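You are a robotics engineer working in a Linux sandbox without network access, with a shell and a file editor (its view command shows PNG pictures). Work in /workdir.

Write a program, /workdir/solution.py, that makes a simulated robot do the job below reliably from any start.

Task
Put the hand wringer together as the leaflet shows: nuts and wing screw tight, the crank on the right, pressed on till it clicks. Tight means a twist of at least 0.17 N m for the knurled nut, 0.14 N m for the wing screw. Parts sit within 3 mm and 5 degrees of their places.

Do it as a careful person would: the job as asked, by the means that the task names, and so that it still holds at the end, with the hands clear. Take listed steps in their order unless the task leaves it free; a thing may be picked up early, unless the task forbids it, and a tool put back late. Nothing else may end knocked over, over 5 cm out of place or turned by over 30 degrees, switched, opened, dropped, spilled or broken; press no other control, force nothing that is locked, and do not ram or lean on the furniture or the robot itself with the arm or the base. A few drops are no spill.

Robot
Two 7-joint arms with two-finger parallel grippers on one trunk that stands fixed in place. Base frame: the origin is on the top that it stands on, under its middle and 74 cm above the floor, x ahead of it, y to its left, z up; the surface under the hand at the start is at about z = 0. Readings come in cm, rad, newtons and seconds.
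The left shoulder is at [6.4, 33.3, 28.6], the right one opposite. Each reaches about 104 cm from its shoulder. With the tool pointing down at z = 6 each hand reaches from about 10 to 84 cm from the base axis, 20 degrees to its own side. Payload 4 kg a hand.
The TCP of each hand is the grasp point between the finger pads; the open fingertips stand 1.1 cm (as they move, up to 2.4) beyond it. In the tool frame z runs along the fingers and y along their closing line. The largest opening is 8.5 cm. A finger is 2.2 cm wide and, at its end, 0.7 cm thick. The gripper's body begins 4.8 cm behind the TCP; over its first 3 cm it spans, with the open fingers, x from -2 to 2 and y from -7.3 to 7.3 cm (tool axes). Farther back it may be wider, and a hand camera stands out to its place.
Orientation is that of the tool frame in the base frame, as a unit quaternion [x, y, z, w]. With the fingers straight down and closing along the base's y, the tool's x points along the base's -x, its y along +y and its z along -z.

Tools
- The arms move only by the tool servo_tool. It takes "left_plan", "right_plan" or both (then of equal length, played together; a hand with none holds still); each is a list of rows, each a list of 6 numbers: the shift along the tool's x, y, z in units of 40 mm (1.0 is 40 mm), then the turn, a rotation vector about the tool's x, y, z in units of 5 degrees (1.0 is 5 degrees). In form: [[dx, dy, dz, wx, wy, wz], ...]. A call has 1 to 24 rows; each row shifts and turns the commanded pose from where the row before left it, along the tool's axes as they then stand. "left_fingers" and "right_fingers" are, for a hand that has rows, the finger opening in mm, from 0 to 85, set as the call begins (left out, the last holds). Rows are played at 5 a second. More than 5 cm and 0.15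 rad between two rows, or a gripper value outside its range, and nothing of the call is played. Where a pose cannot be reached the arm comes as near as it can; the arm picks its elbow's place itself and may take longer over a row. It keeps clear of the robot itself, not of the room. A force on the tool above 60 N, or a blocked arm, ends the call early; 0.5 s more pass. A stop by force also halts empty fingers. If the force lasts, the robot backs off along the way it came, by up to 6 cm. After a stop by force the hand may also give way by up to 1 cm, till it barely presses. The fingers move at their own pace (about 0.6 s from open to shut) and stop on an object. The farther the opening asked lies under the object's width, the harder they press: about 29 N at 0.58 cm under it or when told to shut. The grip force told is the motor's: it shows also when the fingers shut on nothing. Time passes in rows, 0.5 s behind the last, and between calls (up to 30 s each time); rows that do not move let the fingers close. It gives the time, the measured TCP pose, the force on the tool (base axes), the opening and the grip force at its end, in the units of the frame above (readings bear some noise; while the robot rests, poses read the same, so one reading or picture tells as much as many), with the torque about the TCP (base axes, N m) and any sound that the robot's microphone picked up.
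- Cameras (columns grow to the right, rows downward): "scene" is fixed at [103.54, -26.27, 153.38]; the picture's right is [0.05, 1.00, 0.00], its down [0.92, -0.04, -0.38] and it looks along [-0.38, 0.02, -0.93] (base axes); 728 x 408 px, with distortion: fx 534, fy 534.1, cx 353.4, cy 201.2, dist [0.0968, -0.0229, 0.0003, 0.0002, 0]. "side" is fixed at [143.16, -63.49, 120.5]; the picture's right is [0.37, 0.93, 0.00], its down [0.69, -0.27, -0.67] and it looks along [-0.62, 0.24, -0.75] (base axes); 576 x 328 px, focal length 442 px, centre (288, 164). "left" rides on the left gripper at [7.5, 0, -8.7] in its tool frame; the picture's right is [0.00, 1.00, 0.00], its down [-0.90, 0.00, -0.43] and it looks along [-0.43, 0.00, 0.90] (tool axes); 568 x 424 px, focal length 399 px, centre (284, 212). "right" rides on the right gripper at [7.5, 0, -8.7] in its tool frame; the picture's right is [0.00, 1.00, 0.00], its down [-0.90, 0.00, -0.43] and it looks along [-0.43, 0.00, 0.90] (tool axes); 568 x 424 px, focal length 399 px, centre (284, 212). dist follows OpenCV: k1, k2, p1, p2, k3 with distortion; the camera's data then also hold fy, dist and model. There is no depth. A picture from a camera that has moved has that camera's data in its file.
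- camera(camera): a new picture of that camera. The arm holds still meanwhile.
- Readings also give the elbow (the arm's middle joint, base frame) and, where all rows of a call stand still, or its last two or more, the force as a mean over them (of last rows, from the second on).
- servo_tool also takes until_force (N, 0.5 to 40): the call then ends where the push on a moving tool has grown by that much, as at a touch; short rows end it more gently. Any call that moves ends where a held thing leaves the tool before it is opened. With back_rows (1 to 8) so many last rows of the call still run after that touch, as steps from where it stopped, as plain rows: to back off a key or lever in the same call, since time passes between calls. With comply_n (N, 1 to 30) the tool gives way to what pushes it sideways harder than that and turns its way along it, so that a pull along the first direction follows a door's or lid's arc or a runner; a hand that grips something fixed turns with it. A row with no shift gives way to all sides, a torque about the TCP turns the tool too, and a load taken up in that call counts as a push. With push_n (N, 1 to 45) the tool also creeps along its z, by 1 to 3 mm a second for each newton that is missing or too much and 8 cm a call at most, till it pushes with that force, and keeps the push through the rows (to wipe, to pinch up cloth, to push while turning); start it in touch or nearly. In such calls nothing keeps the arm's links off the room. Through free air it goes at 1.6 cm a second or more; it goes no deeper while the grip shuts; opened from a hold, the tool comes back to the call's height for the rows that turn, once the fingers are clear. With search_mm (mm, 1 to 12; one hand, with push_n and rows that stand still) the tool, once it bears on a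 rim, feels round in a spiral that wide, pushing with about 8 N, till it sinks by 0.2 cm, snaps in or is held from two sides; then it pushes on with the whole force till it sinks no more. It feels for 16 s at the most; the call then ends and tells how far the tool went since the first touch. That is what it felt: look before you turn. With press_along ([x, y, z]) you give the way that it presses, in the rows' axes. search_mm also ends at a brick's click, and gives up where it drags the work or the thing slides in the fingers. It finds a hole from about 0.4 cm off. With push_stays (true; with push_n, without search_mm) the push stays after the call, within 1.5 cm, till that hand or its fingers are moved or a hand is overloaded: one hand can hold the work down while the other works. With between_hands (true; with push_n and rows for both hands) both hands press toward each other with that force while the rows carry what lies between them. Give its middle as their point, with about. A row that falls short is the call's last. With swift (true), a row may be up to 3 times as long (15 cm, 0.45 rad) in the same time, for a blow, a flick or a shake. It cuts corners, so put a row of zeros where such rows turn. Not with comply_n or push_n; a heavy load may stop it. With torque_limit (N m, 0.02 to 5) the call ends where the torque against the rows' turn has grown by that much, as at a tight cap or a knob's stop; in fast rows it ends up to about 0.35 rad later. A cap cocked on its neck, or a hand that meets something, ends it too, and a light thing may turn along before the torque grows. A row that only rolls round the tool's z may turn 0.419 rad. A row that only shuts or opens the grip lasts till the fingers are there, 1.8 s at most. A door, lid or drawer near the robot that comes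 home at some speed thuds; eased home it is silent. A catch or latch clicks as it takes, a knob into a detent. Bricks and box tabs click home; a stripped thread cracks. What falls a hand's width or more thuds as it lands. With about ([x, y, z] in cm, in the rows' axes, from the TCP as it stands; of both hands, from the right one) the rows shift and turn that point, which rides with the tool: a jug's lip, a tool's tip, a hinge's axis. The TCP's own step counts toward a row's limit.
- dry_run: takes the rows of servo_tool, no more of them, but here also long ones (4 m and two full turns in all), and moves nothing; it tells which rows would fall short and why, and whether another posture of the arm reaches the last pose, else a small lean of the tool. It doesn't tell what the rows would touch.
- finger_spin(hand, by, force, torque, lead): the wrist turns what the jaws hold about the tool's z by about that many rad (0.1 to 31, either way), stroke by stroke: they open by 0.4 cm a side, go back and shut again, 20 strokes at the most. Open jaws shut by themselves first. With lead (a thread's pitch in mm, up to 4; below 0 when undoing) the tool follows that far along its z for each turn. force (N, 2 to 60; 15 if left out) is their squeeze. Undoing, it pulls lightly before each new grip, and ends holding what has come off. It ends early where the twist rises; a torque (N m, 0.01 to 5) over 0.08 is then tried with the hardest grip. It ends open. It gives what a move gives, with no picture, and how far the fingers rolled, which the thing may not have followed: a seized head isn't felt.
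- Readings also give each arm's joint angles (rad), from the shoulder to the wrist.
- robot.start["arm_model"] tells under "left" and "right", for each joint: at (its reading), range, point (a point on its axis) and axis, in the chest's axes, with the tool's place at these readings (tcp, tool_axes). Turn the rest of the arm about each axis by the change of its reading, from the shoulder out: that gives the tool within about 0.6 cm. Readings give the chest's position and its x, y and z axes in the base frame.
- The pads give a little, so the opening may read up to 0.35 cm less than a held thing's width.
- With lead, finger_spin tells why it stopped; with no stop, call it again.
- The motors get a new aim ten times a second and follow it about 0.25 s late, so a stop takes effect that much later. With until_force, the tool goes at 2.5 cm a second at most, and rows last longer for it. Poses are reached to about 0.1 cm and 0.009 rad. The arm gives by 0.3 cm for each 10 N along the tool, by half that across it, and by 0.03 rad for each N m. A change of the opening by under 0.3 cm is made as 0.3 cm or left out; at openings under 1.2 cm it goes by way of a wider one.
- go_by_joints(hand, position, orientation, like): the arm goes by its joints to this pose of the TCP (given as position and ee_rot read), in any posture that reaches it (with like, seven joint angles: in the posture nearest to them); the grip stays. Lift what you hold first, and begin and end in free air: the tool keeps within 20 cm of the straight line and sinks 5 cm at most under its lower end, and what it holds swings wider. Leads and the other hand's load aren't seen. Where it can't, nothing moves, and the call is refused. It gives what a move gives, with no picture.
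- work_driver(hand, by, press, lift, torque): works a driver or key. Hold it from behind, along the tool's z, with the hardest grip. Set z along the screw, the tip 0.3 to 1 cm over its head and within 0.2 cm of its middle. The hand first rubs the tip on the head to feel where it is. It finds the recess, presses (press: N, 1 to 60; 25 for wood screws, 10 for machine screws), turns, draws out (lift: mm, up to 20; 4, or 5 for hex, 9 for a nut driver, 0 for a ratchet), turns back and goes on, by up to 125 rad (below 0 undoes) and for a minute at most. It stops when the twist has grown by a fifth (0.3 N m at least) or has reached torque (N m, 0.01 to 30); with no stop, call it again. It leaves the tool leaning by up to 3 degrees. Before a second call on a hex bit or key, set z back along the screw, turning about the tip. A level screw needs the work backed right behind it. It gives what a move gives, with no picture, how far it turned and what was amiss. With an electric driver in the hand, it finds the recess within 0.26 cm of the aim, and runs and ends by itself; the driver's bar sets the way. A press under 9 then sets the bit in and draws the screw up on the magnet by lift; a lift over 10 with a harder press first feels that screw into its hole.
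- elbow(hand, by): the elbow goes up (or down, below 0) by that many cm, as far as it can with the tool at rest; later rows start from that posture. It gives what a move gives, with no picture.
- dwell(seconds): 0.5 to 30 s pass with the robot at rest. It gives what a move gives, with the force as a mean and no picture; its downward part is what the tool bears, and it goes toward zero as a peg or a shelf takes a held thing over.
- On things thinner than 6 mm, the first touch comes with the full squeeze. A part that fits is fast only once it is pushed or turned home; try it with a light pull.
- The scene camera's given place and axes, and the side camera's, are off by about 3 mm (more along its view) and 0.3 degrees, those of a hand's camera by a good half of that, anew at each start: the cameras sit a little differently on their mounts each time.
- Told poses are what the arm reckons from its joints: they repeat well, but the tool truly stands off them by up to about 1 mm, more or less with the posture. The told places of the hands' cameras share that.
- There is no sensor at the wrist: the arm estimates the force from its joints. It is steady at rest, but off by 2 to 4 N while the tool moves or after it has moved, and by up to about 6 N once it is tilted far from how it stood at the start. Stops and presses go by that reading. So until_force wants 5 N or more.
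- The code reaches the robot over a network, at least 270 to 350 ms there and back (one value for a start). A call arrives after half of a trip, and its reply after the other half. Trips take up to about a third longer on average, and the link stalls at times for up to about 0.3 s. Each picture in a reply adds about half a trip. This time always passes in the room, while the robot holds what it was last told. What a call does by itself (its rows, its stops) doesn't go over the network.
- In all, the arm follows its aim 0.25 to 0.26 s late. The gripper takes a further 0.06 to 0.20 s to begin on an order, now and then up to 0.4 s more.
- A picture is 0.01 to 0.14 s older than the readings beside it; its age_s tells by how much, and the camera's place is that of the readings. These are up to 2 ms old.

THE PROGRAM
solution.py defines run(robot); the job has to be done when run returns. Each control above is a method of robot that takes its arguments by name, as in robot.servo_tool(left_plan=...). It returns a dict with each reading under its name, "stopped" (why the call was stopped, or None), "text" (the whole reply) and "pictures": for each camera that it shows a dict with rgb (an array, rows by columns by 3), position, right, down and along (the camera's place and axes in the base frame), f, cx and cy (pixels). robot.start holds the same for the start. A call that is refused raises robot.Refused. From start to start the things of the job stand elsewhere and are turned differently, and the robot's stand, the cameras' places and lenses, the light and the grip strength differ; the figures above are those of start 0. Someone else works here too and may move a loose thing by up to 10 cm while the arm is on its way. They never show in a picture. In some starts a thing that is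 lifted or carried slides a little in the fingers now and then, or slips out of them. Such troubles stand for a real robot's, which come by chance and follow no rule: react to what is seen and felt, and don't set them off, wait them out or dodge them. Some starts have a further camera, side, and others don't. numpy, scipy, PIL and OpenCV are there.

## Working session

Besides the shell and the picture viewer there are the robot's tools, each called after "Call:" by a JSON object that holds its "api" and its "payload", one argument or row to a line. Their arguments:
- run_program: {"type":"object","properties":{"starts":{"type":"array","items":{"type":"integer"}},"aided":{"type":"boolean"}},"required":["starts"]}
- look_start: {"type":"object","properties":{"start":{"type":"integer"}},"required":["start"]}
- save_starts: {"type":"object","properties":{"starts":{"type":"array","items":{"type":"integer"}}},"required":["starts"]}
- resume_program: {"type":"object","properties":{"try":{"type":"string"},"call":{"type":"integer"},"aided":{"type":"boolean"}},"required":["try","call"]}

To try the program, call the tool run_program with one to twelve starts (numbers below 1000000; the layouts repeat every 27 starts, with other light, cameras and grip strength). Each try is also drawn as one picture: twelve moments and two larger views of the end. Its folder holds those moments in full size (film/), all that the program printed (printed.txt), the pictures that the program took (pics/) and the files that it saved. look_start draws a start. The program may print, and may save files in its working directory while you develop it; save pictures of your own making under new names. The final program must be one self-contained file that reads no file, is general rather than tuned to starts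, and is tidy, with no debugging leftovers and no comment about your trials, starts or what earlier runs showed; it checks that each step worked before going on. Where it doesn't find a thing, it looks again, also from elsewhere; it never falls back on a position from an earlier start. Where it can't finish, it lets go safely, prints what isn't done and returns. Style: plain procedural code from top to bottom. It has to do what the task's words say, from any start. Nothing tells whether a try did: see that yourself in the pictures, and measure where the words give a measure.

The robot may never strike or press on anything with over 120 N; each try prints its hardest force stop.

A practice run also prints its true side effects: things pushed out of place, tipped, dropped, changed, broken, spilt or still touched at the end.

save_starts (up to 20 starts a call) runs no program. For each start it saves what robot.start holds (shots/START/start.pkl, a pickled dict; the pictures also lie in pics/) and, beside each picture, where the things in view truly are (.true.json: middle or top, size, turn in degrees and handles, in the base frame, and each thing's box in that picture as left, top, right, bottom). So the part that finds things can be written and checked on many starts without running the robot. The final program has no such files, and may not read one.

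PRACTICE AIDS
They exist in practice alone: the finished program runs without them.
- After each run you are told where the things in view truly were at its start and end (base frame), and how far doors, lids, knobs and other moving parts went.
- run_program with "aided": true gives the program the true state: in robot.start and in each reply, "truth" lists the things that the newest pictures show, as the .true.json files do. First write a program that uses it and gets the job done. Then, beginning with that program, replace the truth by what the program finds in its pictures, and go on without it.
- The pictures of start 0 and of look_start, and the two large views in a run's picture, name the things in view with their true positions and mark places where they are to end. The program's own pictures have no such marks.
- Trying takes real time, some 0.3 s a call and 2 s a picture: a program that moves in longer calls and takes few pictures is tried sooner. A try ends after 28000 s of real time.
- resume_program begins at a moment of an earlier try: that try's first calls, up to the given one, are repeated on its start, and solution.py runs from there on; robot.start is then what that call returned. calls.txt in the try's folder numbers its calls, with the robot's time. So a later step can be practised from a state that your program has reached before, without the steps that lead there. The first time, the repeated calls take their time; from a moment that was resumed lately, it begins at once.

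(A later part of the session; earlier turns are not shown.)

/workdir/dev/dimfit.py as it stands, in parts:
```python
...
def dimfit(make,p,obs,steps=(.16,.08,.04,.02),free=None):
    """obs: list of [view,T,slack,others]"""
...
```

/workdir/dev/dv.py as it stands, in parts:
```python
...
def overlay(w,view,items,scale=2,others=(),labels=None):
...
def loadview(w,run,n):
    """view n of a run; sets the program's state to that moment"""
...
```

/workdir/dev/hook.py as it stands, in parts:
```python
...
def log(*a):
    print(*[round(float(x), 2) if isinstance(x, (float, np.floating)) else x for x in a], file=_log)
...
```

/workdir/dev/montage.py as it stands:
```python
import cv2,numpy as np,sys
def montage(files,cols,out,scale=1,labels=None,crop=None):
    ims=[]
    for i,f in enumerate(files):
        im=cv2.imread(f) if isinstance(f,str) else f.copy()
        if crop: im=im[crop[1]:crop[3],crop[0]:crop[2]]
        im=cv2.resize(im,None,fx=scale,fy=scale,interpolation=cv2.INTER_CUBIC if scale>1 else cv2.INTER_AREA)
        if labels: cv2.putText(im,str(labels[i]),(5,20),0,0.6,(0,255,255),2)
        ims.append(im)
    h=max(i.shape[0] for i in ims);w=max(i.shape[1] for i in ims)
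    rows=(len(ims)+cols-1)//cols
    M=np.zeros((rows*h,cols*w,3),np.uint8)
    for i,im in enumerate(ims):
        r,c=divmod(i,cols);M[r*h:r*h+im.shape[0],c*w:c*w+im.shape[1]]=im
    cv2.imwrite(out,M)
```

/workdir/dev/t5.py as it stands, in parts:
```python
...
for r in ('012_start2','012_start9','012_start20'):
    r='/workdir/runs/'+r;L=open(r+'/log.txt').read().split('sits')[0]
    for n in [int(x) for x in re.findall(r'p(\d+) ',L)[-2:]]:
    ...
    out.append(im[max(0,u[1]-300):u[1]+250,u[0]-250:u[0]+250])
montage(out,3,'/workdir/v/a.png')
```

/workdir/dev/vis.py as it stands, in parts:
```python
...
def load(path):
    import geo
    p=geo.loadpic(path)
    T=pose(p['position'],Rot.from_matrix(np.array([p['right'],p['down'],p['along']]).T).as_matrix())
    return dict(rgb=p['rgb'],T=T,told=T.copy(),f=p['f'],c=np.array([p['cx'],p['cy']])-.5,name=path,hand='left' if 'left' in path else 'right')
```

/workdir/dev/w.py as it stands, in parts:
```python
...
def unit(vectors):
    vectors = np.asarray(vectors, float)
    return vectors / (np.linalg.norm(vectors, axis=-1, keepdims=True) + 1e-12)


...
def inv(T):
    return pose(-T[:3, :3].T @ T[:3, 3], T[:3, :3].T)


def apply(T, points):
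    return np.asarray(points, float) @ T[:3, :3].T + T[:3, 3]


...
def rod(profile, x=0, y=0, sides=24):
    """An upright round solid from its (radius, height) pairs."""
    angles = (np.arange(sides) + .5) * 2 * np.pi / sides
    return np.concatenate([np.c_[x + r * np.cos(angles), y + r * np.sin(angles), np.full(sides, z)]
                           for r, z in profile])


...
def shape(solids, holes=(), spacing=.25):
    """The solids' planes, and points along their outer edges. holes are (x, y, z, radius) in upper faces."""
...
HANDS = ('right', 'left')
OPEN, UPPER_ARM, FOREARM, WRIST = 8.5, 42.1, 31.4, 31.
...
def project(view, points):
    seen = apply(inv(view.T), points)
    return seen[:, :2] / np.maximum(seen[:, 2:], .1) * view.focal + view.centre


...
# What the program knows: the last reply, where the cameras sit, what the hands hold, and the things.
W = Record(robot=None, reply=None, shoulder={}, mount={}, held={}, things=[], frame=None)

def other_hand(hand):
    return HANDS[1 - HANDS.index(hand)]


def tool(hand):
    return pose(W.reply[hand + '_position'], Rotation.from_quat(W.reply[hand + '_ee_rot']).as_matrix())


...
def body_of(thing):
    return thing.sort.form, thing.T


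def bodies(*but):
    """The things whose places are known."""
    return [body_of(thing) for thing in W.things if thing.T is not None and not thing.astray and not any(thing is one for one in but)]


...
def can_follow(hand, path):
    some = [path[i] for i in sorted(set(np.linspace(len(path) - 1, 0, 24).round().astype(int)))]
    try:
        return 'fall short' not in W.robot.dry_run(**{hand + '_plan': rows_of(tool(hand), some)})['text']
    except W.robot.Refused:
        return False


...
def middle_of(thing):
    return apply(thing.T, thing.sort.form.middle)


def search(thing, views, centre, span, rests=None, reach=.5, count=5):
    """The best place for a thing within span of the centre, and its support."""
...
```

Call:
{"api": "run_program", "payload": {
  "starts": [3,7,11]
}}

```text
start 3: the program ran to its end; ended at 283 s after 802 calls; force stops 0; side effects: none; picture: runs/017_start3/film.png
truly, at the start (base frame, cm): drip pan middle [31.1, 11.4, 0.8], turned 137.0 degrees; bearing block middle [23.6, -33.9, 2.8], turned 153.0 degrees; bearing block middle [13.9, -24.3, 2.8], turned 137.0 degrees; long roller middle [67.3, -40.2, 2.2], turned -135.0 degrees; short roller middle [42.6, -15.4, 2.2], turned -135.0 degrees; pressure block middle [25.8, -19.2, 1.5], turned 104.0 degrees; pressure block middle [19.3, -29.6, 1.5], turned 116.0 degrees; coil spring middle [20.0, -9.8, 1.1], turned 139.0 degrees; coil spring middle [15.0, 4.6, 1.1], turned 163.0 degrees; pressure bar middle [51.9, -11.8, 0.8], turned 124.0 degrees; thrust pad middle [19.8, -17.9, 0.5], turned 127.0 degrees; top bar middle [76.7, -35.6, 1.0], turned 137.0 degrees; feed board middle [66.6, -51.1, 0.6], turned 137.0 degrees; feed board middle [60.6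, -59.0, 0.6], turned 140.0 degrees; knurled nut middle [7.8, -15.9, 0.8], turned 115.0 degrees; knurled nut middle [23.3, 8.9, 0.8], turned 165.0 degrees
truly, at the end (base frame, cm): drip pan middle [31.1, 11.4, 0.8], turned 137.0 degrees; bearing block middle [23.6, -33.9, 2.8], turned 153.0 degrees; bearing block middle [13.9, -24.3, 2.8], turned 137.0 degrees; long roller middle [67.3, -40.2, 2.2], turned -135.0 degrees; short roller middle [42.6, -15.4, 2.2], turned -135.0 degrees; pressure block middle [25.8, -19.2, 1.5], turned 104.0 degrees; pressure block middle [19.3, -29.6, 1.5], turned 116.0 degrees; coil spring middle [20.0, -9.8, 1.1], turned 139.0 degrees; coil spring middle [15.0, 4.6, 1.1], turned 163.0 degrees; pressure bar middle [51.9, -11.8, 0.8], turned 124.0 degrees; thrust pad middle [19.8, -17.9, 0.5], turned 127.0 degrees; top bar middle [76.7, -35.6, 1.0], turned 137.0 degrees; feed board middle [66.6, -51.1, 0.6], turned 137.0 degrees; feed board middle [60.6, -59.0, 0.6], turned 140.0 degrees; knurled nut middle [7.8, -15.9, 0.8], turned 115.0 degrees; knurled nut middle [23.3, 8.9, 0.8], turned 165.0 degrees

start 7: the program ran to its end; ended at 314 s after 802 calls; force stops 0; side effects: none; picture: runs/017_start7/film.png
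truly, at the start (base frame, cm): drip pan middle [32.6, 7.9, 0.8], turned 141.0 degrees; bearing block middle [24.9, -33.1, 2.8], turned 114.0 degrees; bearing block middle [14.2, -27.6, 2.8], turned 126.0 degrees; long roller middle [67.3, -40.2, 2.2], turned -135.0 degrees; short roller middle [42.6, -15.4, 2.2], turned -135.0 degrees; pressure block middle [24.6, -18.8, 1.5], turned 124.0 degrees; pressure block middle [18.1, -13.2, 1.5], turned 142.0 degrees; coil spring middle [7.1, -13.5, 1.1], turned 109.0 degrees; coil spring middle [8.9, -0.4, 1.1], turned 108.0 degrees; pressure bar middle [51.8, -11.7, 0.8], turned 135.0 degrees; thrust pad middle [28.1, -15.2, 0.5], turned 143.0 degrees; top bar middle [74.7, -36.9, 1.0], turned 137.0 degrees; feed board middle [67.6, -53.4, 0.6], turned 136.0 degrees; feed board middle [54.0, -62.2, 0.6], turned 149.0 degrees; knurled nut middle [1.6, -19.2, 0.8], turned 155.0 degrees; knurled nut middle [21.9, 8.0, 0.8], turned 134.0 degrees
truly, at the end (base frame, cm): drip pan middle [32.6, 7.9, 0.8], turned 141.0 degrees; bearing block middle [24.9, -33.1, 2.8], turned 114.0 degrees; bearing block middle [14.2, -27.6, 2.8], turned 126.0 degrees; long roller middle [67.3, -40.2, 2.2], turned -135.0 degrees; short roller middle [42.6, -15.4, 2.2], turned -135.0 degrees; pressure block middle [24.6, -18.8, 1.5], turned 124.0 degrees; pressure block middle [18.1, -13.2, 1.5], turned 142.0 degrees; coil spring middle [7.1, -13.5, 1.1], turned 109.0 degrees; coil spring middle [8.9, -0.4, 1.1], turned 108.0 degrees; pressure bar middle [51.8, -11.7, 0.8], turned 135.0 degrees; thrust pad middle [28.1, -15.2, 0.5], turned 143.0 degrees; top bar middle [74.7, -36.9, 1.0], turned 137.0 degrees; feed board middle [67.6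, -53.4, 0.6], turned 136.0 degrees; feed board middle [54.0, -62.2, 0.6], turned 149.0 degrees; knurled nut middle [1.6, -19.2, 0.8], turned 155.0 degrees; knurled nut middle [21.9, 8.0, 0.8], turned 134.0 degrees

start 11: the program ran to its end; ended at 304 s after 802 calls; force stops 0; side effects: none; picture: runs/017_start11/film.png
truly, at the start (base frame, cm): drip pan middle [30.7, 10.2, 0.8], turned 135.0 degrees; bearing block middle [12.3, -27.3, 2.8], turned 137.0 degrees; bearing block middle [17.8, -28.9, 2.8], turned 120.0 degrees; long roller middle [67.3, -40.2, 2.2], turned -135.0 degrees; short roller middle [42.6, -15.4, 2.2], turned -135.0 degrees; pressure block middle [22.0, -17.5, 1.5], turned 152.0 degrees; pressure block middle [14.7, -20.9, 1.5], turned 154.0 degrees; coil spring middle [13.2, -9.0, 1.1], turned 109.0 degrees; coil spring middle [9.3, -13.4, 1.1], turned 98.0 degrees; pressure bar middle [54.2, -11.7, 0.8], turned 141.0 degrees; thrust pad middle [29.9, -10.7, 0.5], turned 120.0 degrees; top bar middle [78.2, -37.2, 1.0], turned 131.0 degrees; feed board middle [66.9, -50.6, 0.6], turned 131.0 degrees; feed board middle [54.3, -54.8, 0.6], turned 156.0 degrees; knurled nut middle [5.6, -20.7, 0.8], turned 106.0 degrees; knurled nut middle [18.5, 3.8, 0.8], turned 110.0 degrees
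truly, at the end (base frame, cm): drip pan middle [30.7, 10.2, 0.8], turned 135.0 degrees; bearing block middle [12.3, -27.3, 2.8], turned 137.0 degrees; bearing block middle [17.8, -28.9, 2.8], turned 120.0 degrees; long roller middle [67.3, -40.2, 2.2], turned -135.0 degrees; short roller middle [42.6, -15.4, 2.2], turned -135.0 degrees; pressure block middle [22.0, -17.5, 1.5], turned 152.0 degrees; pressure block middle [14.7, -20.9, 1.5], turned 154.0 degrees; coil spring middle [13.2, -9.0, 1.1], turned 109.0 degrees; coil spring middle [9.3, -13.4, 1.1], turned 98.0 degrees; pressure bar middle [54.2, -11.7, 0.8], turned 141.0 degrees; thrust pad middle [29.9, -10.7, 0.5], turned 120.0 degrees; top bar middle [78.2, -37.2, 1.0], turned 131.0 degrees; feed board middle [66.9, -50.6, 0.6], turned 131.0 degrees; feed board middle [54.3, -54.8, 0.6], turned 156.0 degrees; knurled nut middle [5.6, -20.7, 0.8], turned 106.0 degrees; knurled nut middle [18.5, 3.8, 0.8], turned 110.0 degrees
```

```bash
cd /workdir
cat > dev/t7.py <<'E'
from dv import *
import w,re,collections
from w import *
rows=[]
for f in sorted(glob.glob('/workdir/runs/017_*/map.pkl')):
    d=pickle.load(open(f,'rb'));W.shoulder=d['shoulder'];print(d['shoulder'],d['reply']['right_elbow'],d['reply']['left_elbow'])
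    for hand,T,n,txt in d['out']:
        t=' '.join(txt)
        why='ok'
        if 'fall short' in t:
            m=re.search(r'fall short: row ([0-9, ]+)\(row \d+: ([^;]*);',t)
            rr=[int(x) for x in m.group(1).replace(',',' ').split()] if m else []
            why=(m.group(2)[:32] if m else t[:60])+(' LAST' if n in rr or not rr else ' mid')
        rows.append((hand,T,why,t,d['shoulder'],d['reply']))
pickle.dump(rows,open('/workdir/dev/map.pkl','wb'))
for k,c in sorted(collections.Counter((r[0],r[2]) for r in rows).items()): print(k,c)
E
cd dev && python3 t7.py
```

```text
{'right': array([  6.  , -33.  ,  28.58]), 'left': array([ 6.  , 33.  , 28.58])} [3.6, -32.18, 70.59] [10.3, 31.91, 70.39]
{'right': array([  6.01, -32.99,  28.58]), 'left': array([ 6.01, 33.01, 28.58])} [3.6, -32.2, 70.58] [10.4, 31.9, 70.4]
{'right': array([  6.  , -33.  ,  28.57]), 'left': array([ 6.  , 33.  , 28.57])} [3.61, -32.11, 70.61] [10.49, 31.69, 70.42]
('left', 'joint 4 at its end (1 is at the  mid') 3
('left', 'joint 6 at its end (1 is at the  mid') 3
('left', 'ok') 1071
('left', 'the arm would meet the other arm LAST') 44
('left', 'the arm would meet the other arm mid') 16
('left', "the arm would meet the robot's b LAST") 54
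('left', "the arm would meet the robot's b mid") 9
('right', 'joint 4, 6 at its end (1 is at t mid') 1
('right', 'joint 6 at its end (1 is at the  mid') 3
('right', 'ok') 1100
('right', 'the arm would meet the other arm LAST') 20
('right', 'the arm would meet the other arm mid') 8
('right', "the arm would meet the robot's b LAST") 64
('right', "the arm would meet the robot's b mid") 4
```

```bash
cd /workdir/dev && cat > t8.py <<'E'
from dv import *
import w
from w import *
rows=pickle.load(open('map.pkl','rb'))
def joints(hand,T):
    wrist=apply(T,(0,0,-WRIST));line=wrist-W.shoulder[hand];L=np.linalg.norm(line);line=line/L
    c=(UPPER_ARM**2+L*L-FOREARM**2)/(2*UPPER_ARM*L);up=unit((0,0,1)-line*line[2])
    return W.shoulder[hand],W.shoulder[hand]+UPPER_ARM*(line*c+up*np.sqrt(1-c*c)),wrist
F=[]
for hand,T,why,t,sh,rep in rows:
    if 'mid' in why: continue
    W.shoulder=sh;s,e,wr=joints(hand,T)
    seg=lambda a,b:np.linspace(a,b,25)
    P={'up':seg(s,e),'fore':seg(e,wr),'tool':seg(wr,apply(T,(0,0,-8)))}
    far=sh[other_hand(hand)]
    f={k:np.linalg.norm(p[:,:2],axis=1).min() for k,p in P.items()}
    f['cam']=np.linalg.norm(apply(T,(7,0,-13))[:2])
    f['far']=min(np.linalg.norm(p[:,:2]-far[:2],axis=1).min() for p in P.values())
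    f['farcam']=np.linalg.norm(apply(T,(7,0,-13))[:2]-far[:2])
    f['own']=np.linalg.norm(P['tool'][:,:2]-s[:2],axis=1).min()
    f['owncam']=np.linalg.norm(apply(T,(7,0,-13))[:2]-s[:2])
    F.append((hand,why,f,T,t))
for hand in HANDS:
  for why in ("robot's b",'other arm'):
    bad=[x for x in F if x[0]==hand and why in x[1]]
    print(hand,why,len(bad))
    for k in F[0][2]: print('  ',k,np.percentile([x[2][k] for x in bad],[0,25,50,75,90,100]).round(1))
for lim in (6,7,8,9,10,11,12,13):
    m=lambda f:min(f['up'],f['fore'],f['tool'])
    print(lim,'below: ok',sum(1 for x in F if x[1]=='ok' and lim-1<=m(x[2])<lim),'bad',sum(1 for x in F if "robot's" in x[1] and lim-1<=m(x[2])<lim))
for x in F:
    if 'LAST' in x[1] and min(x[2]['up'],x[2]['fore'],x[2]['tool'])>11.5: print(x[0],x[1][19:30],{k:round(v) for k,v in x[2].items()},x[3][:3,3].round(),x[3][:3,2].round(1))
E
python3 t8.py | cut -c1-200 | head -110
```

```text
right robot's b 64
   up [ 2.9 11.4 16.4 25.  30.2 33.5]
   fore [ 2.8 10.2 16.3 26.2 34.8 55. ]
   tool [ 8.  11.1 13.1 17.3 28.  37.5]
   cam [ 7.8 14.  18.4 22.5 31.1 45. ]
   far [12.6 29.5 37.7 47.9 60.7 66. ]
   farcam [15.5 32.3 40.5 52.1 62.3 77.9]
   own [15.6 24.3 31.9 41.1 43.1 45.6]
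   owncam [22.9 29.1 37.8 42.2 46.6 52.6]
right other arm 20
   up [ 0.6 11.9 21.2 22.6 23.5 26.3]
   fore [ 3.  14.3 21.7 24.5 26.5 29.1]
   tool [16.1 21.5 35.5 41.3 49.9 51.2]
   cam [20.8 29.8 38.2 47.6 55.9 61.3]
   far [11.1 19.3 31.4 34.2 37.  43.6]
   farcam [12.4 20.1 34.5 43.8 52.4 55.5]
   own [44.8 49.8 53.7 58.7 63.3 70.1]
   owncam [51.1 56.2 58.3 61.7 66.6 73.4]
left robot's b 54
   up [ 2.8 11.2 14.8 19.1 22.3 30.7]
   fore [ 0.8  9.6 14.  19.1 23.  34.3]
   tool [ 8.  10.5 13.1 15.8 18.4 22.6]
   cam [ 7.9 13.1 18.8 22.7 24.8 30.4]
   far [10.9 24.5 33.7 42.2 45.7 52.6]
   farcam [10.9 27.9 38.6 43.7 48.3 60.3]
   own [23.8 31.4 39.5 42.4 45.2 53.6]
   owncam [25.6 34.3 42.2 46.3 51.3 57.8]
left other arm 44
   up [ 0.2  2.2  3.8  7.5 12.  16.6]
   fore [ 1.8  3.2  5.6  9.8 13.  19.6]
   tool [16.4 23.7 26.5 28.5 33.1 36.6]
   cam [21.8 26.1 29.6 32.9 34.3 42.1]
   far [ 8.7 14.7 17.6 19.5 20.6 23.8]
   farcam [ 9.7 15.  19.1 24.2 25.7 31.6]
   own [47.8 56.6 59.1 61.3 65.1 70. ]
   owncam [54.2 59.2 62.6 65.6 67.5 75. ]
6 below: ok 19 bad 5
7 below: ok 14 bad 3
8 below: ok 26 bad 2
9 below: ok 25 bad 5
10 below: ok 29 bad 7
11 below: ok 31 bad 13
12 below: ok 47 bad 7
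13 below: ok 49 bad 12
left the robot's {'up': 14, 'fore': 15, 'tool': 13, 'cam': 19, 'far': 38, 'farcam': 38, 'own': 37, 'owncam': 45} [-8.  5.  4.] [ 0.5  0.5 -0.7]
right the robot's {'up': 28, 'fore': 32, 'tool': 18, 'cam': 25, 'far': 48, 'farcam': 53, 'own': 31, 'owncam': 35} [-8. -8.  6.] [ 0.8  0.2 -0.5]
left the robot's {'up': 19, 'fore': 19, 'tool': 17, 'cam': 20, 'far': 30, 'farcam': 38, 'own': 46, 'owncam': 46} [ -9. -14.   5.] [ 0.6 -0.4 -0.7]
left the other a {'up': 17, 'fore': 20, 'tool': 28, 'cam': 30, 'far': 24, 'farcam': 32, 'own': 60, 'owncam': 60} [-10. -27.   5.] [ 0.8 -0.4 -0.5]
right the robot's {'up': 32, 'fore': 37, 'tool': 28, 'cam': 36, 'far': 61, 'farcam': 68, 'own': 22, 'owncam': 28} [-11. -22.   3.] [ 0.4  0.2 -0.9]
right the robot's {'up': 18, 'fore': 19, 'tool': 19, 'cam': 20, 'far': 48, 'farcam': 52, 'own': 16, 'owncam': 24} [ -2. -27.   3.] [ 0.4 -0.6 -0.7]
right the robot's {'up': 31, 'fore': 38, 'tool': 21, 'cam': 29, 'far': 51, 'farcam': 58, 'own': 29, 'owncam': 32} [-10. -10.   5.] [ 0.7  0.5 -0.5]
right the other a {'up': 22, 'fore': 23, 'tool': 38, 'cam': 42, 'far': 34, 'farcam': 41, 'own': 56, 'owncam': 56} [35. 15.  5.] [-0. -0. -1.]
left the robot's {'up': 18, 'fore': 20, 'tool': 21, 'cam': 27, 'far': 31, 'farcam': 39, 'own': 51, 'owncam': 54} [-12. -14.   6.] [ 0.7 -0.2 -0.7]
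left the robot's {'up': 14, 'fore': 14, 'tool': 12, 'cam': 20, 'far': 23, 'farcam': 24, 'own': 39, 'owncam': 46} [ 8. -2.  4.] [-0.3  0.4 -0.9]
right the robot's {'up': 25, 'fore': 26, 'tool': 28, 'cam': 28, 'far': 57, 'farcam': 60, 'own': 19, 'owncam': 27} [ -9. -33.   6.] [ 0.4 -0.6 -0.7]
left the robot's {'up': 14, 'fore': 15, 'tool': 12, 'cam': 20, 'far': 29, 'farcam': 33, 'own': 44, 'owncam': 49} [-3. -8.  6.] [ 0.7  0.1 -0.7]
right the robot's {'up': 13, 'fore': 13, 'tool': 14, 'cam': 18, 'far': 32, 'farcam': 40, 'own': 42, 'owncam': 42} [-11.   9.   4.] [ 0.2  0.2 -1. ]
right the other a {'up': 20, 'fore': 21, 'tool': 39, 'cam': 43, 'far': 30, 'farcam': 41, 'own': 58, 'owncam': 57} [39. 14. 25.] [ 0.2 -0.2 -1. ]
left the robot's {'up': 18, 'fore': 18, 'tool': 13, 'cam': 20, 'far': 35, 'farcam': 43, 'own': 40, 'owncam': 40} [-10.  -6.   3.] [ 0.4 -0.3 -0.9]
right the other a {'up': 13, 'fore': 16, 'tool': 23, 'cam': 32, 'far': 13, 'farcam': 13, 'own': 52, 'owncam': 61} [12. 14.  7.] [-0.3 -0.6 -0.7]
right the robot's {'up': 14, 'fore': 16, 'tool': 13, 'cam': 18, 'far': 37, 'farcam': 38, 'own': 35, 'owncam': 43} [-8. -8.  7.] [ 0.6 -0.7 -0.5]
left the robot's {'up': 21, 'fore': 21, 'tool': 12, 'cam': 20, 'far': 40, 'farcam': 48, 'own': 35, 'owncam': 35} [-9. -0.  6.] [ 0.4 -0.3 -0.9]
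right the robot's {'up': 15, 'fore': 14, 'tool': 13, 'cam': 16, 'far': 30, 'farcam': 38, 'own': 40, 'owncam': 41} [-7. 11.  6.] [ 0.3  0.4 -0.9]
right the robot's {'up': 28, 'fore': 30, 'tool': 17, 'cam': 25, 'far': 46, 'farcam': 54, 'own': 33, 'owncam': 33} [-12.  -3.   7.] [ 0.5  0.5 -0.7]
right the robot's {'up': 21, 'fore': 23, 'tool': 15, 'cam': 20, 'far': 45, 'farcam': 46, 'own': 31, 'owncam': 38} [ -6. -10.   5.] [ 0.8 -0.3 -0.5]
left the robot's {'up': 17, 'fore': 19, 'tool': 15, 'cam': 23, 'far': 39, 'farcam': 41, 'own': 40, 'owncam': 47} [-10.   2.   5.] [ 0.6  0.3 -0.7]
right the robot's {'up': 30, 'fore': 34, 'tool': 28, 'cam': 31, 'far': 61, 'farcam': 63, 'own': 19, 'owncam': 27} [ -6. -27.   4.] [ 0.7 -0.1 -0.7]
right the robot's {'up': 16, 'fore': 14, 'tool': 13, 'cam': 15, 'far': 32, 'farcam': 29, 'own': 35, 'owncam': 46} [-11.  10.   7.] [ 0.1  0.5 -0.9]
right the other a {'up': 17, 'fore': 18, 'tool': 33, 'cam': 34, 'far': 22, 'farcam': 24, 'own': 52, 'owncam': 58} [32.  9.  5.] [ 0.2 -0.5 -0.9]
right the robot's {'up': 14, 'fore': 14, 'tool': 17, 'cam': 19, 'far': 29, 'farcam': 26, 'own': 41, 'owncam': 51} [-12.  15.   5.] [ 0.2  0.5 -0.9]
right the robot's {'up': 29, 'fore': 31, 'tool': 28, 'cam': 33, 'far': 61, 'farcam': 63, 'own': 23, 'owncam': 31} [-11. -24.   7.] [ 0.5 -0.1 -0.9]
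right the robot's {'up': 15, 'fore': 16, 'tool': 15, 'cam': 15, 'far': 42, 'farcam': 46, 'own': 21, 'owncam': 29} [ -1. -21.   5.] [ 0.6 -0.6 -0.5]
left the robot's {'up': 14, 'fore': 13, 'tool': 13, 'cam': 21, 'far': 35, 'farcam': 39, 'own': 40, 'owncam': 46} [-10.  -3.   5.] [ 0.3  0.1 -1. ]
left the robot's {'up': 18, 'fore': 14, 'tool': 14, 'cam': 9, 'far': 46, 'farcam': 43, 'own': 28, 'owncam': 26} [-10.  10.   5.] [-0. -0. -1.]
right the robot's {'up': 19, 'fore': 19, 'tool': 15, 'cam': 11, 'far': 37, 'farcam': 34, 'own': 41, 'owncam': 40} [-11.   3.   3.] [ 0.5  0.1 -0.9]
right the robot's {'up': 18, 'fore': 18, 'tool': 15, 'cam': 11, 'far': 37, 'farcam': 35, 'own': 41, 'owncam': 40} [-10.   3.   6.] [ 0.5  0.  -0.9]
left the robot's {'up': 21, 'fore': 22, 'tool': 16, 'cam': 24, 'far': 41, 'farcam': 45, 'own': 38, 'owncam': 44} [-10.   3.   4.] [ 0.7  0.1 -0.7]
right the robot's {'up': 18, 'fore': 18, 'tool': 14, 'cam': 11, 'far': 36, 'farcam': 34, 'own': 41, 'owncam': 40} [-10.   4.   5.] [ 0.5  0.1 -0.9]
left the robot's {'up': 21, 'fore': 19, 'tool': 13, 'cam': 8, 'far': 46, 'farcam': 41, 'own': 26, 'owncam': 28} [-7.  9.  6.] [ 0.2 -0.2 -1. ]
left the robot's {'up': 13, 'fore': 13, 'tool': 14, 'cam': 21, 'far': 33, 'farcam': 38, 'own': 43, 'owncam': 46} [-10.  -6.   4.] [ 0.3 -0.  -1. ]
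right the other a {'up': 16, 'fore': 18, 'tool': 21, 'cam': 29, 'far': 20, 'farcam': 20, 'own': 47, 'owncam': 55} [15.  8.  4.] [-0.3 -0.6 -0.7]
right the robot's {'up': 25, 'fore': 28, 'tool': 17, 'cam': 20, 'far': 50, 'farcam': 52, 'own': 22, 'owncam': 27} [  0. -16.   6.] [ 0.9 -0.1 -0.5]
right the robot's {'up': 32, 'fore': 35, 'tool': 19, 'cam': 28, 'far': 51, 'farcam': 60, 'own': 24, 'owncam': 24} [ -9. -10.   5.] [ 0.3  0.6 -0.7]
left the robot's {'up': 26, 'fore': 27, 'tool': 19, 'cam': 27, 'far': 51, 'farcam': 56, 'own': 26, 'owncam': 31} [-9. 14.  3.] [ 0.5 -0.1 -0.9]
left the robot's {'up': 20, 'fore': 20, 'tool': 14, 'cam': 14, 'far': 30, 'farcam': 38, 'own': 32, 'owncam': 39} [-10. -15.   7.] [ 0.2 -0.8 -0.5]
left the robot's {'up': 20, 'fore': 23, 'tool': 18, 'cam': 25, 'far': 42, 'farcam': 45, 'own': 39, 'owncam': 46} [-11.   5.   7.] [ 0.8  0.3 -0.5]
left the robot's {'up': 18, 'fore': 14, 'tool': 14, 'cam': 8, 'far': 45, 'farcam': 38, 'own': 29, 'owncam': 33} [-11.   9.   6.] [-0. -0. -1.]
left the robot's {'up': 21, 'fore': 21, 'tool': 16, 'cam': 23, 'far': 45, 'farcam': 48, 'own': 33, 'owncam': 40} [-10.   8.   4.] [ 0.5  0.1 -0.9]
right the robot's {'up': 28, 'fore': 29, 'tool': 31, 'cam': 31, 'far': 61, 'farcam': 62, 'own': 22, 'owncam': 30} [-12. -30.   2.] [ 0.4 -0.3 -0.9]
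right the robot's {'up': 28, 'fore': 31, 'tool': 23, 'cam': 26, 'far': 56, 'farcam': 57, 'own': 19, 'owncam': 26} [ -2. -23.   6.] [ 0.8 -0.2 -0.5]
right the robot's {'up': 23, 'fore': 26, 'tool': 17, 'cam': 23, 'far': 48, 'farcam': 49, 'own': 31, 'owncam': 37} [ -7. -12.   5.] [ 0.8 -0.2 -0.5]
right the robot's {'up': 30, 'fore': 36, 'tool': 29, 'cam': 35, 'far': 61, 'farcam': 65, 'own': 25, 'owncam': 33} [-12. -24.   4.] [ 0.7 -0.  -0.7]
right the other a {'up': 19, 'fore': 21, 'tool': 33, 'cam': 36, 'far': 27, 'farcam': 29, 'own': 50, 'owncam': 57} [32.  6.  3.] [ 0.1 -0.5 -0.9]
left the robot's {'up': 27, 'fore': 30, 'tool': 17, 'cam': 24, 'far': 49, 'farcam': 54, 'own': 25, 'owncam': 30} [-4. 12.  4.] [ 0.7 -0.2 -0.7]
left the other a {'up': 12, 'fore': 14, 'tool': 27, 'cam': 29, 'far': 15, 'farcam': 16, 'own': 57, 'owncam': 62} [ -3. -32.   3.] [ 0.7 -0.5 -0.5]
right the robot's {'up': 27, 'fore': 31, 'tool': 17, 'cam': 25, 'far': 43, 'farcam': 50, 'own': 37, 'owncam': 40} [-11.  -0.   6.] [ 0.8  0.4 -0.5]
left the robot's {'up': 23, 'fore': 23, 'tool': 17, 'cam': 25, 'far': 48, 'farcam': 56, 'own': 27, 'owncam': 28} [-10.  10.   4.] [ 0.2 -0.2 -1. ]
left the other a {'up': 13, 'fore': 14, 'tool': 21, 'cam': 23, 'far': 19, 'farcam': 25, 'own': 48, 'owncam': 55} [ -8. -31.   7.] [ 0.4 -0.8 -0.5]
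right the other a {'up': 23, 'fore': 23, 'tool': 40, 'cam': 41, 'far': 35, 'farcam': 44, 'own': 55, 'owncam': 52} [39.  9. 25.] [ 0.1 -0.2 -1. ]
left the robot's {'up': 18, 'fore': 19, 'tool': 16, 'cam': 23, 'far': 35, 'farcam': 43, 'own': 44, 'owncam': 45} [-12.  -8.   4.] [ 0.4 -0.2 -0.9]
right the robot's {'up': 17, 'fore': 15, 'tool': 12, 'cam': 17, 'far': 38, 'farcam': 46, 'own': 34, 'owncam': 32} [-12.   2.   5.] [ 0.1  0.2 -1. ]
right the robot's {'up': 15, 'fore': 16, 'tool': 17, 'cam': 20, 'far': 42, 'farcam': 51, 'own': 23, 'owncam': 29} [-12. -27.   6.] [ 0.2 -0.8 -0.5]
right the other a {'up': 23, 'fore': 25, 'tool': 27, 'cam': 35, 'far': 33, 'farcam': 33, 'own': 45, 'owncam': 53} [22.  4. 12.] [-0.5 -0.5 -0.7]
left the other a {'up': 16, 'fore': 18, 'tool': 28, 'cam': 29, 'far': 23, 'farcam': 24, 'own': 55, 'owncam': 61} [-12. -30.   4.] [ 0.5 -0.7 -0.5]
right the robot's {'up': 15, 'fore': 14, 'tool': 12, 'cam': 16, 'far': 28, 'farcam': 30, 'own': 31, 'owncam': 39} [ 9. -6.  3.] [-0.3 -0.4 -0.9]
right the other a {'up': 23, 'fore': 28, 'tool': 50, 'cam': 51, 'far': 37, 'farcam': 49, 'own': 63, 'owncam': 62} [50. 10. 12.] [ 0.2 -0.5 -0.9]
right the other a {'up': 22, 'fore': 26, 'tool': 50, 'cam': 61, 'far': 34, 'farcam': 55, 'own': 70, 'owncam': 73} [65. 15. 25.] [ 0.8 -0.4 -0.5]
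left the robot's {'up': 31, 'fore': 34, 'tool': 22, 'cam': 30, 'far': 53, 'farcam': 60, 'own': 29, 'owncam': 32} [-12.  11.   7.] [ 0.6 -0.4 -0.7]
left the robot's {'up': 17, 'fore': 13, 'tool': 13, 'cam': 20, 'far': 43, 'farcam': 48, 'own': 31, 'owncam': 34} [-11.   7.   5.] [ 0.  0. -1.]
right the other a {'up': 23, 'fore': 26, 'tool': 45, 'cam': 59, 'far': 37, 'farcam': 55, 'own': 63, 'owncam': 68} [61. 10. 12.] [ 0.6 -0.3 -0.7]
```

```bash
cd /workdir/dev && cat dimfit.py | cut -c1-240; cat > t9.py <<'E'
from dv import *
import w
from w import *
out=[]
for run,n in (('015_start20',263),('016_start20',417),('015_start4',None),('015_start2',None)):
    run='/workdir/runs/'+run
    if n is None:
        import re
        L=open(run+'/log.txt').read();L=L[L.index('===== 10'):];n=int(re.search(r'p(\d+)  in hand',L).group(1))
    v=loadview(w,run,n);t=W.held['right'];c=project(v,middle_of(t)[None])[0].astype(int)
    for items in ([],[body_of(t)]):
        im=overlay(w,v,items,4);out.append(im[(c[1]-55)*4:(c[1]+55)*4,(c[0]-55)*4:(c[0]+55)*4])
montage(out,4,'/workdir/v/a.png')
E
python3 t9.py
```

```text
from dv import *
import w
from w import *
from scipy.optimize import minimize
def score(form,T,v,others=()):
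    some=outline(v,form,T,others)
    if len(some)<4: return 0,0
    _,off,wt=nearest_edges(v,form,T,some,2.5)
    return (wt*np.exp(-.5*(off/.8)**2)).sum(),len(some)
def dimfit(make,p,obs,steps=(.16,.08,.04,.02),free=None):
    """obs: list of [view,T,slack,others]"""
    p=dict(p)
    def total(q):
        f=make(**q);r=np.array([score(f,o[1],o[0],o[3]) for o in obs]);return np.mean(r[:,0]/np.maximum(r[:,1],1))
    for st in steps:
        f=make(**p)
        for o in obs: o[1]=fit(f,o[1],[o[0]],o[2],o[3],.3)
        best=total(p)
        for k in free or p:
            for d in (st,-st):
                while True:
                    q={**p,k:p[k]+d}
                    try: s=total(q)
                    except Exception: break
                    if s<=best: break
                    p,best=q,s
        print(st,round(best,3),{k:round(v,2) for k,v in p.items()})
    return p
```

View /workdir/v/a.png

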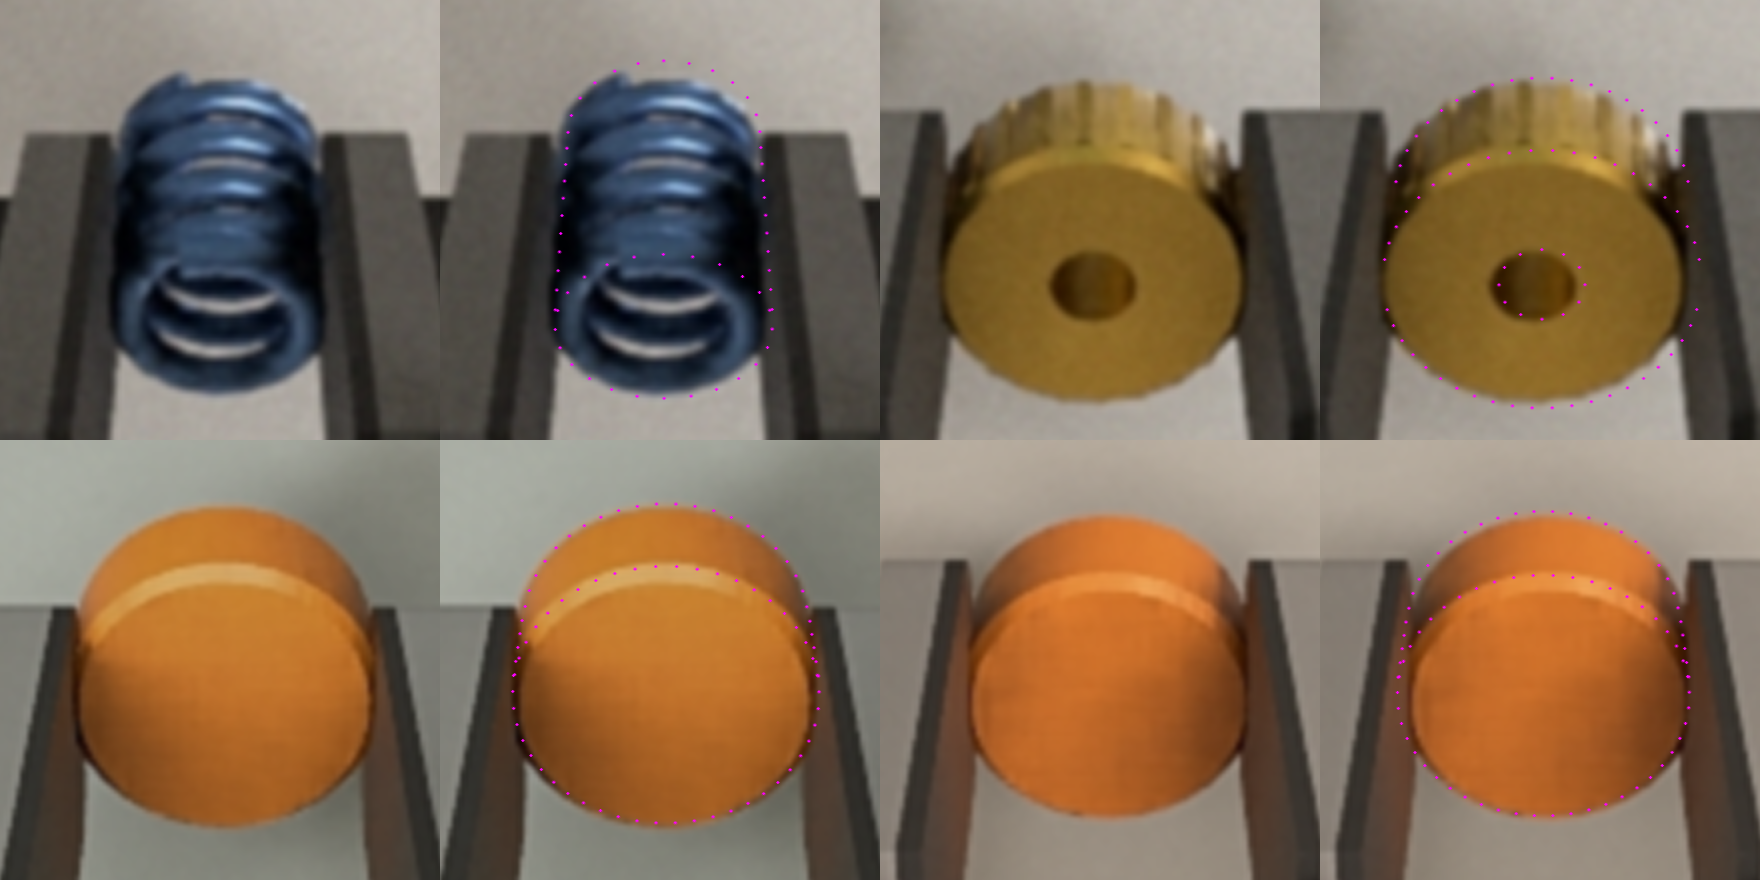

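```bash
cd /workdir/dev && cat > t9.py <<'E'
from dimfit import *
import re
def obs_for(name,runs):
    obs=[]
    for run in runs:
        run='/workdir/runs/'+run;L=open(run+'/log.txt').read()
        for m in re.finditer(r'plan '+name+r'.*?p(\d+)[^p]*?(?:.*?)p(\d+)(?: TRUE[^\n]*\n)?  in hand',L,re.S):
            for n in map(int,m.groups()):
                try: v=loadview(w,run,n)
                except Exception as e: continue
                t=W.held['right']
                if t and t.name==name: obs.append([v,t.T,(.1,.1,.02,.1,.1,0),bodies(t)])
    return obs
R=['015_start20','015_start4','015_start2']
o=obs_for('thrust pad',R);print(len(o))
dimfit(lambda r,c,d,h:shape([rod([(r,0),(r,h-d),(r-c,h)])],spacing=.15),dict(r=1.17,c=.1,d=.1,h=1.),o,(.04,.02,.01))
o=obs_for('knurled nut',['016_start20']);print(len(o))
for n in (424,427):
    v=loadview(w,'/workdir/runs/016_start20',n);t=W.held['right'];obs=[v,tool('right')@inv(tool('right'))@t.T,(.1,.1,.02,.1,.1,0),bodies(t)]
dimfit(lambda r,c,b,h,q:shape([rod([(.85,0),(.85,b)]),rod([(r-c,b),(r,b+c),(r,h-c),(r-c,h)])],[(0,0,h,q)],spacing=.15),dict(r=1.22,c=.08,b=.55,h=1.6,q=.32),o,(.04,.02,.01))
o=obs_for('spring',R);print(len(o))
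dimfit(lambda r,c,b,h,q:shape([rod([(r-c,b),(r,b+c),(r,h-c),(r-c,h)])],[(0,0,h,q)],spacing=.15),dict(r=.82,c=.08,b=.08,h=2.15,q=.58),o,(.04,.02,.01))
E
python3 t9.py 2>&1 | tail -20
```

```text
3
0.04 0.548 {'r': 1.17, 'c': 0.14, 'd': 0.1, 'h': 1.0}
0.02 0.553 {'r': 1.17, 'c': 0.14, 'd': 0.1, 'h': 1.0}
0.01 0.591 {'r': 1.18, 'c': 0.14, 'd': 0.05, 'h': 1.0}
1
0.04 0.609 {'r': 1.22, 'c': 0.08, 'b': 0.47, 'h': 1.6, 'q': 0.32}
0.02 0.613 {'r': 1.22, 'c': 0.08, 'b': 0.47, 'h': 1.6, 'q': 0.32}
0.01 0.631 {'r': 1.23, 'c': 0.09, 'b': 0.48, 'h': 1.6, 'q': 0.33}
6
0.04 0.429 {'r': 0.82, 'c': 0.08, 'b': 0.04, 'h': 2.15, 'q': 0.58}
0.02 0.433 {'r': 0.82, 'c': 0.08, 'b': 0.04, 'h': 2.15, 'q': 0.58}
0.01 0.445 {'r': 0.83, 'c': 0.09, 'b': 0.04, 'h': 2.15, 'q': 0.58}
```

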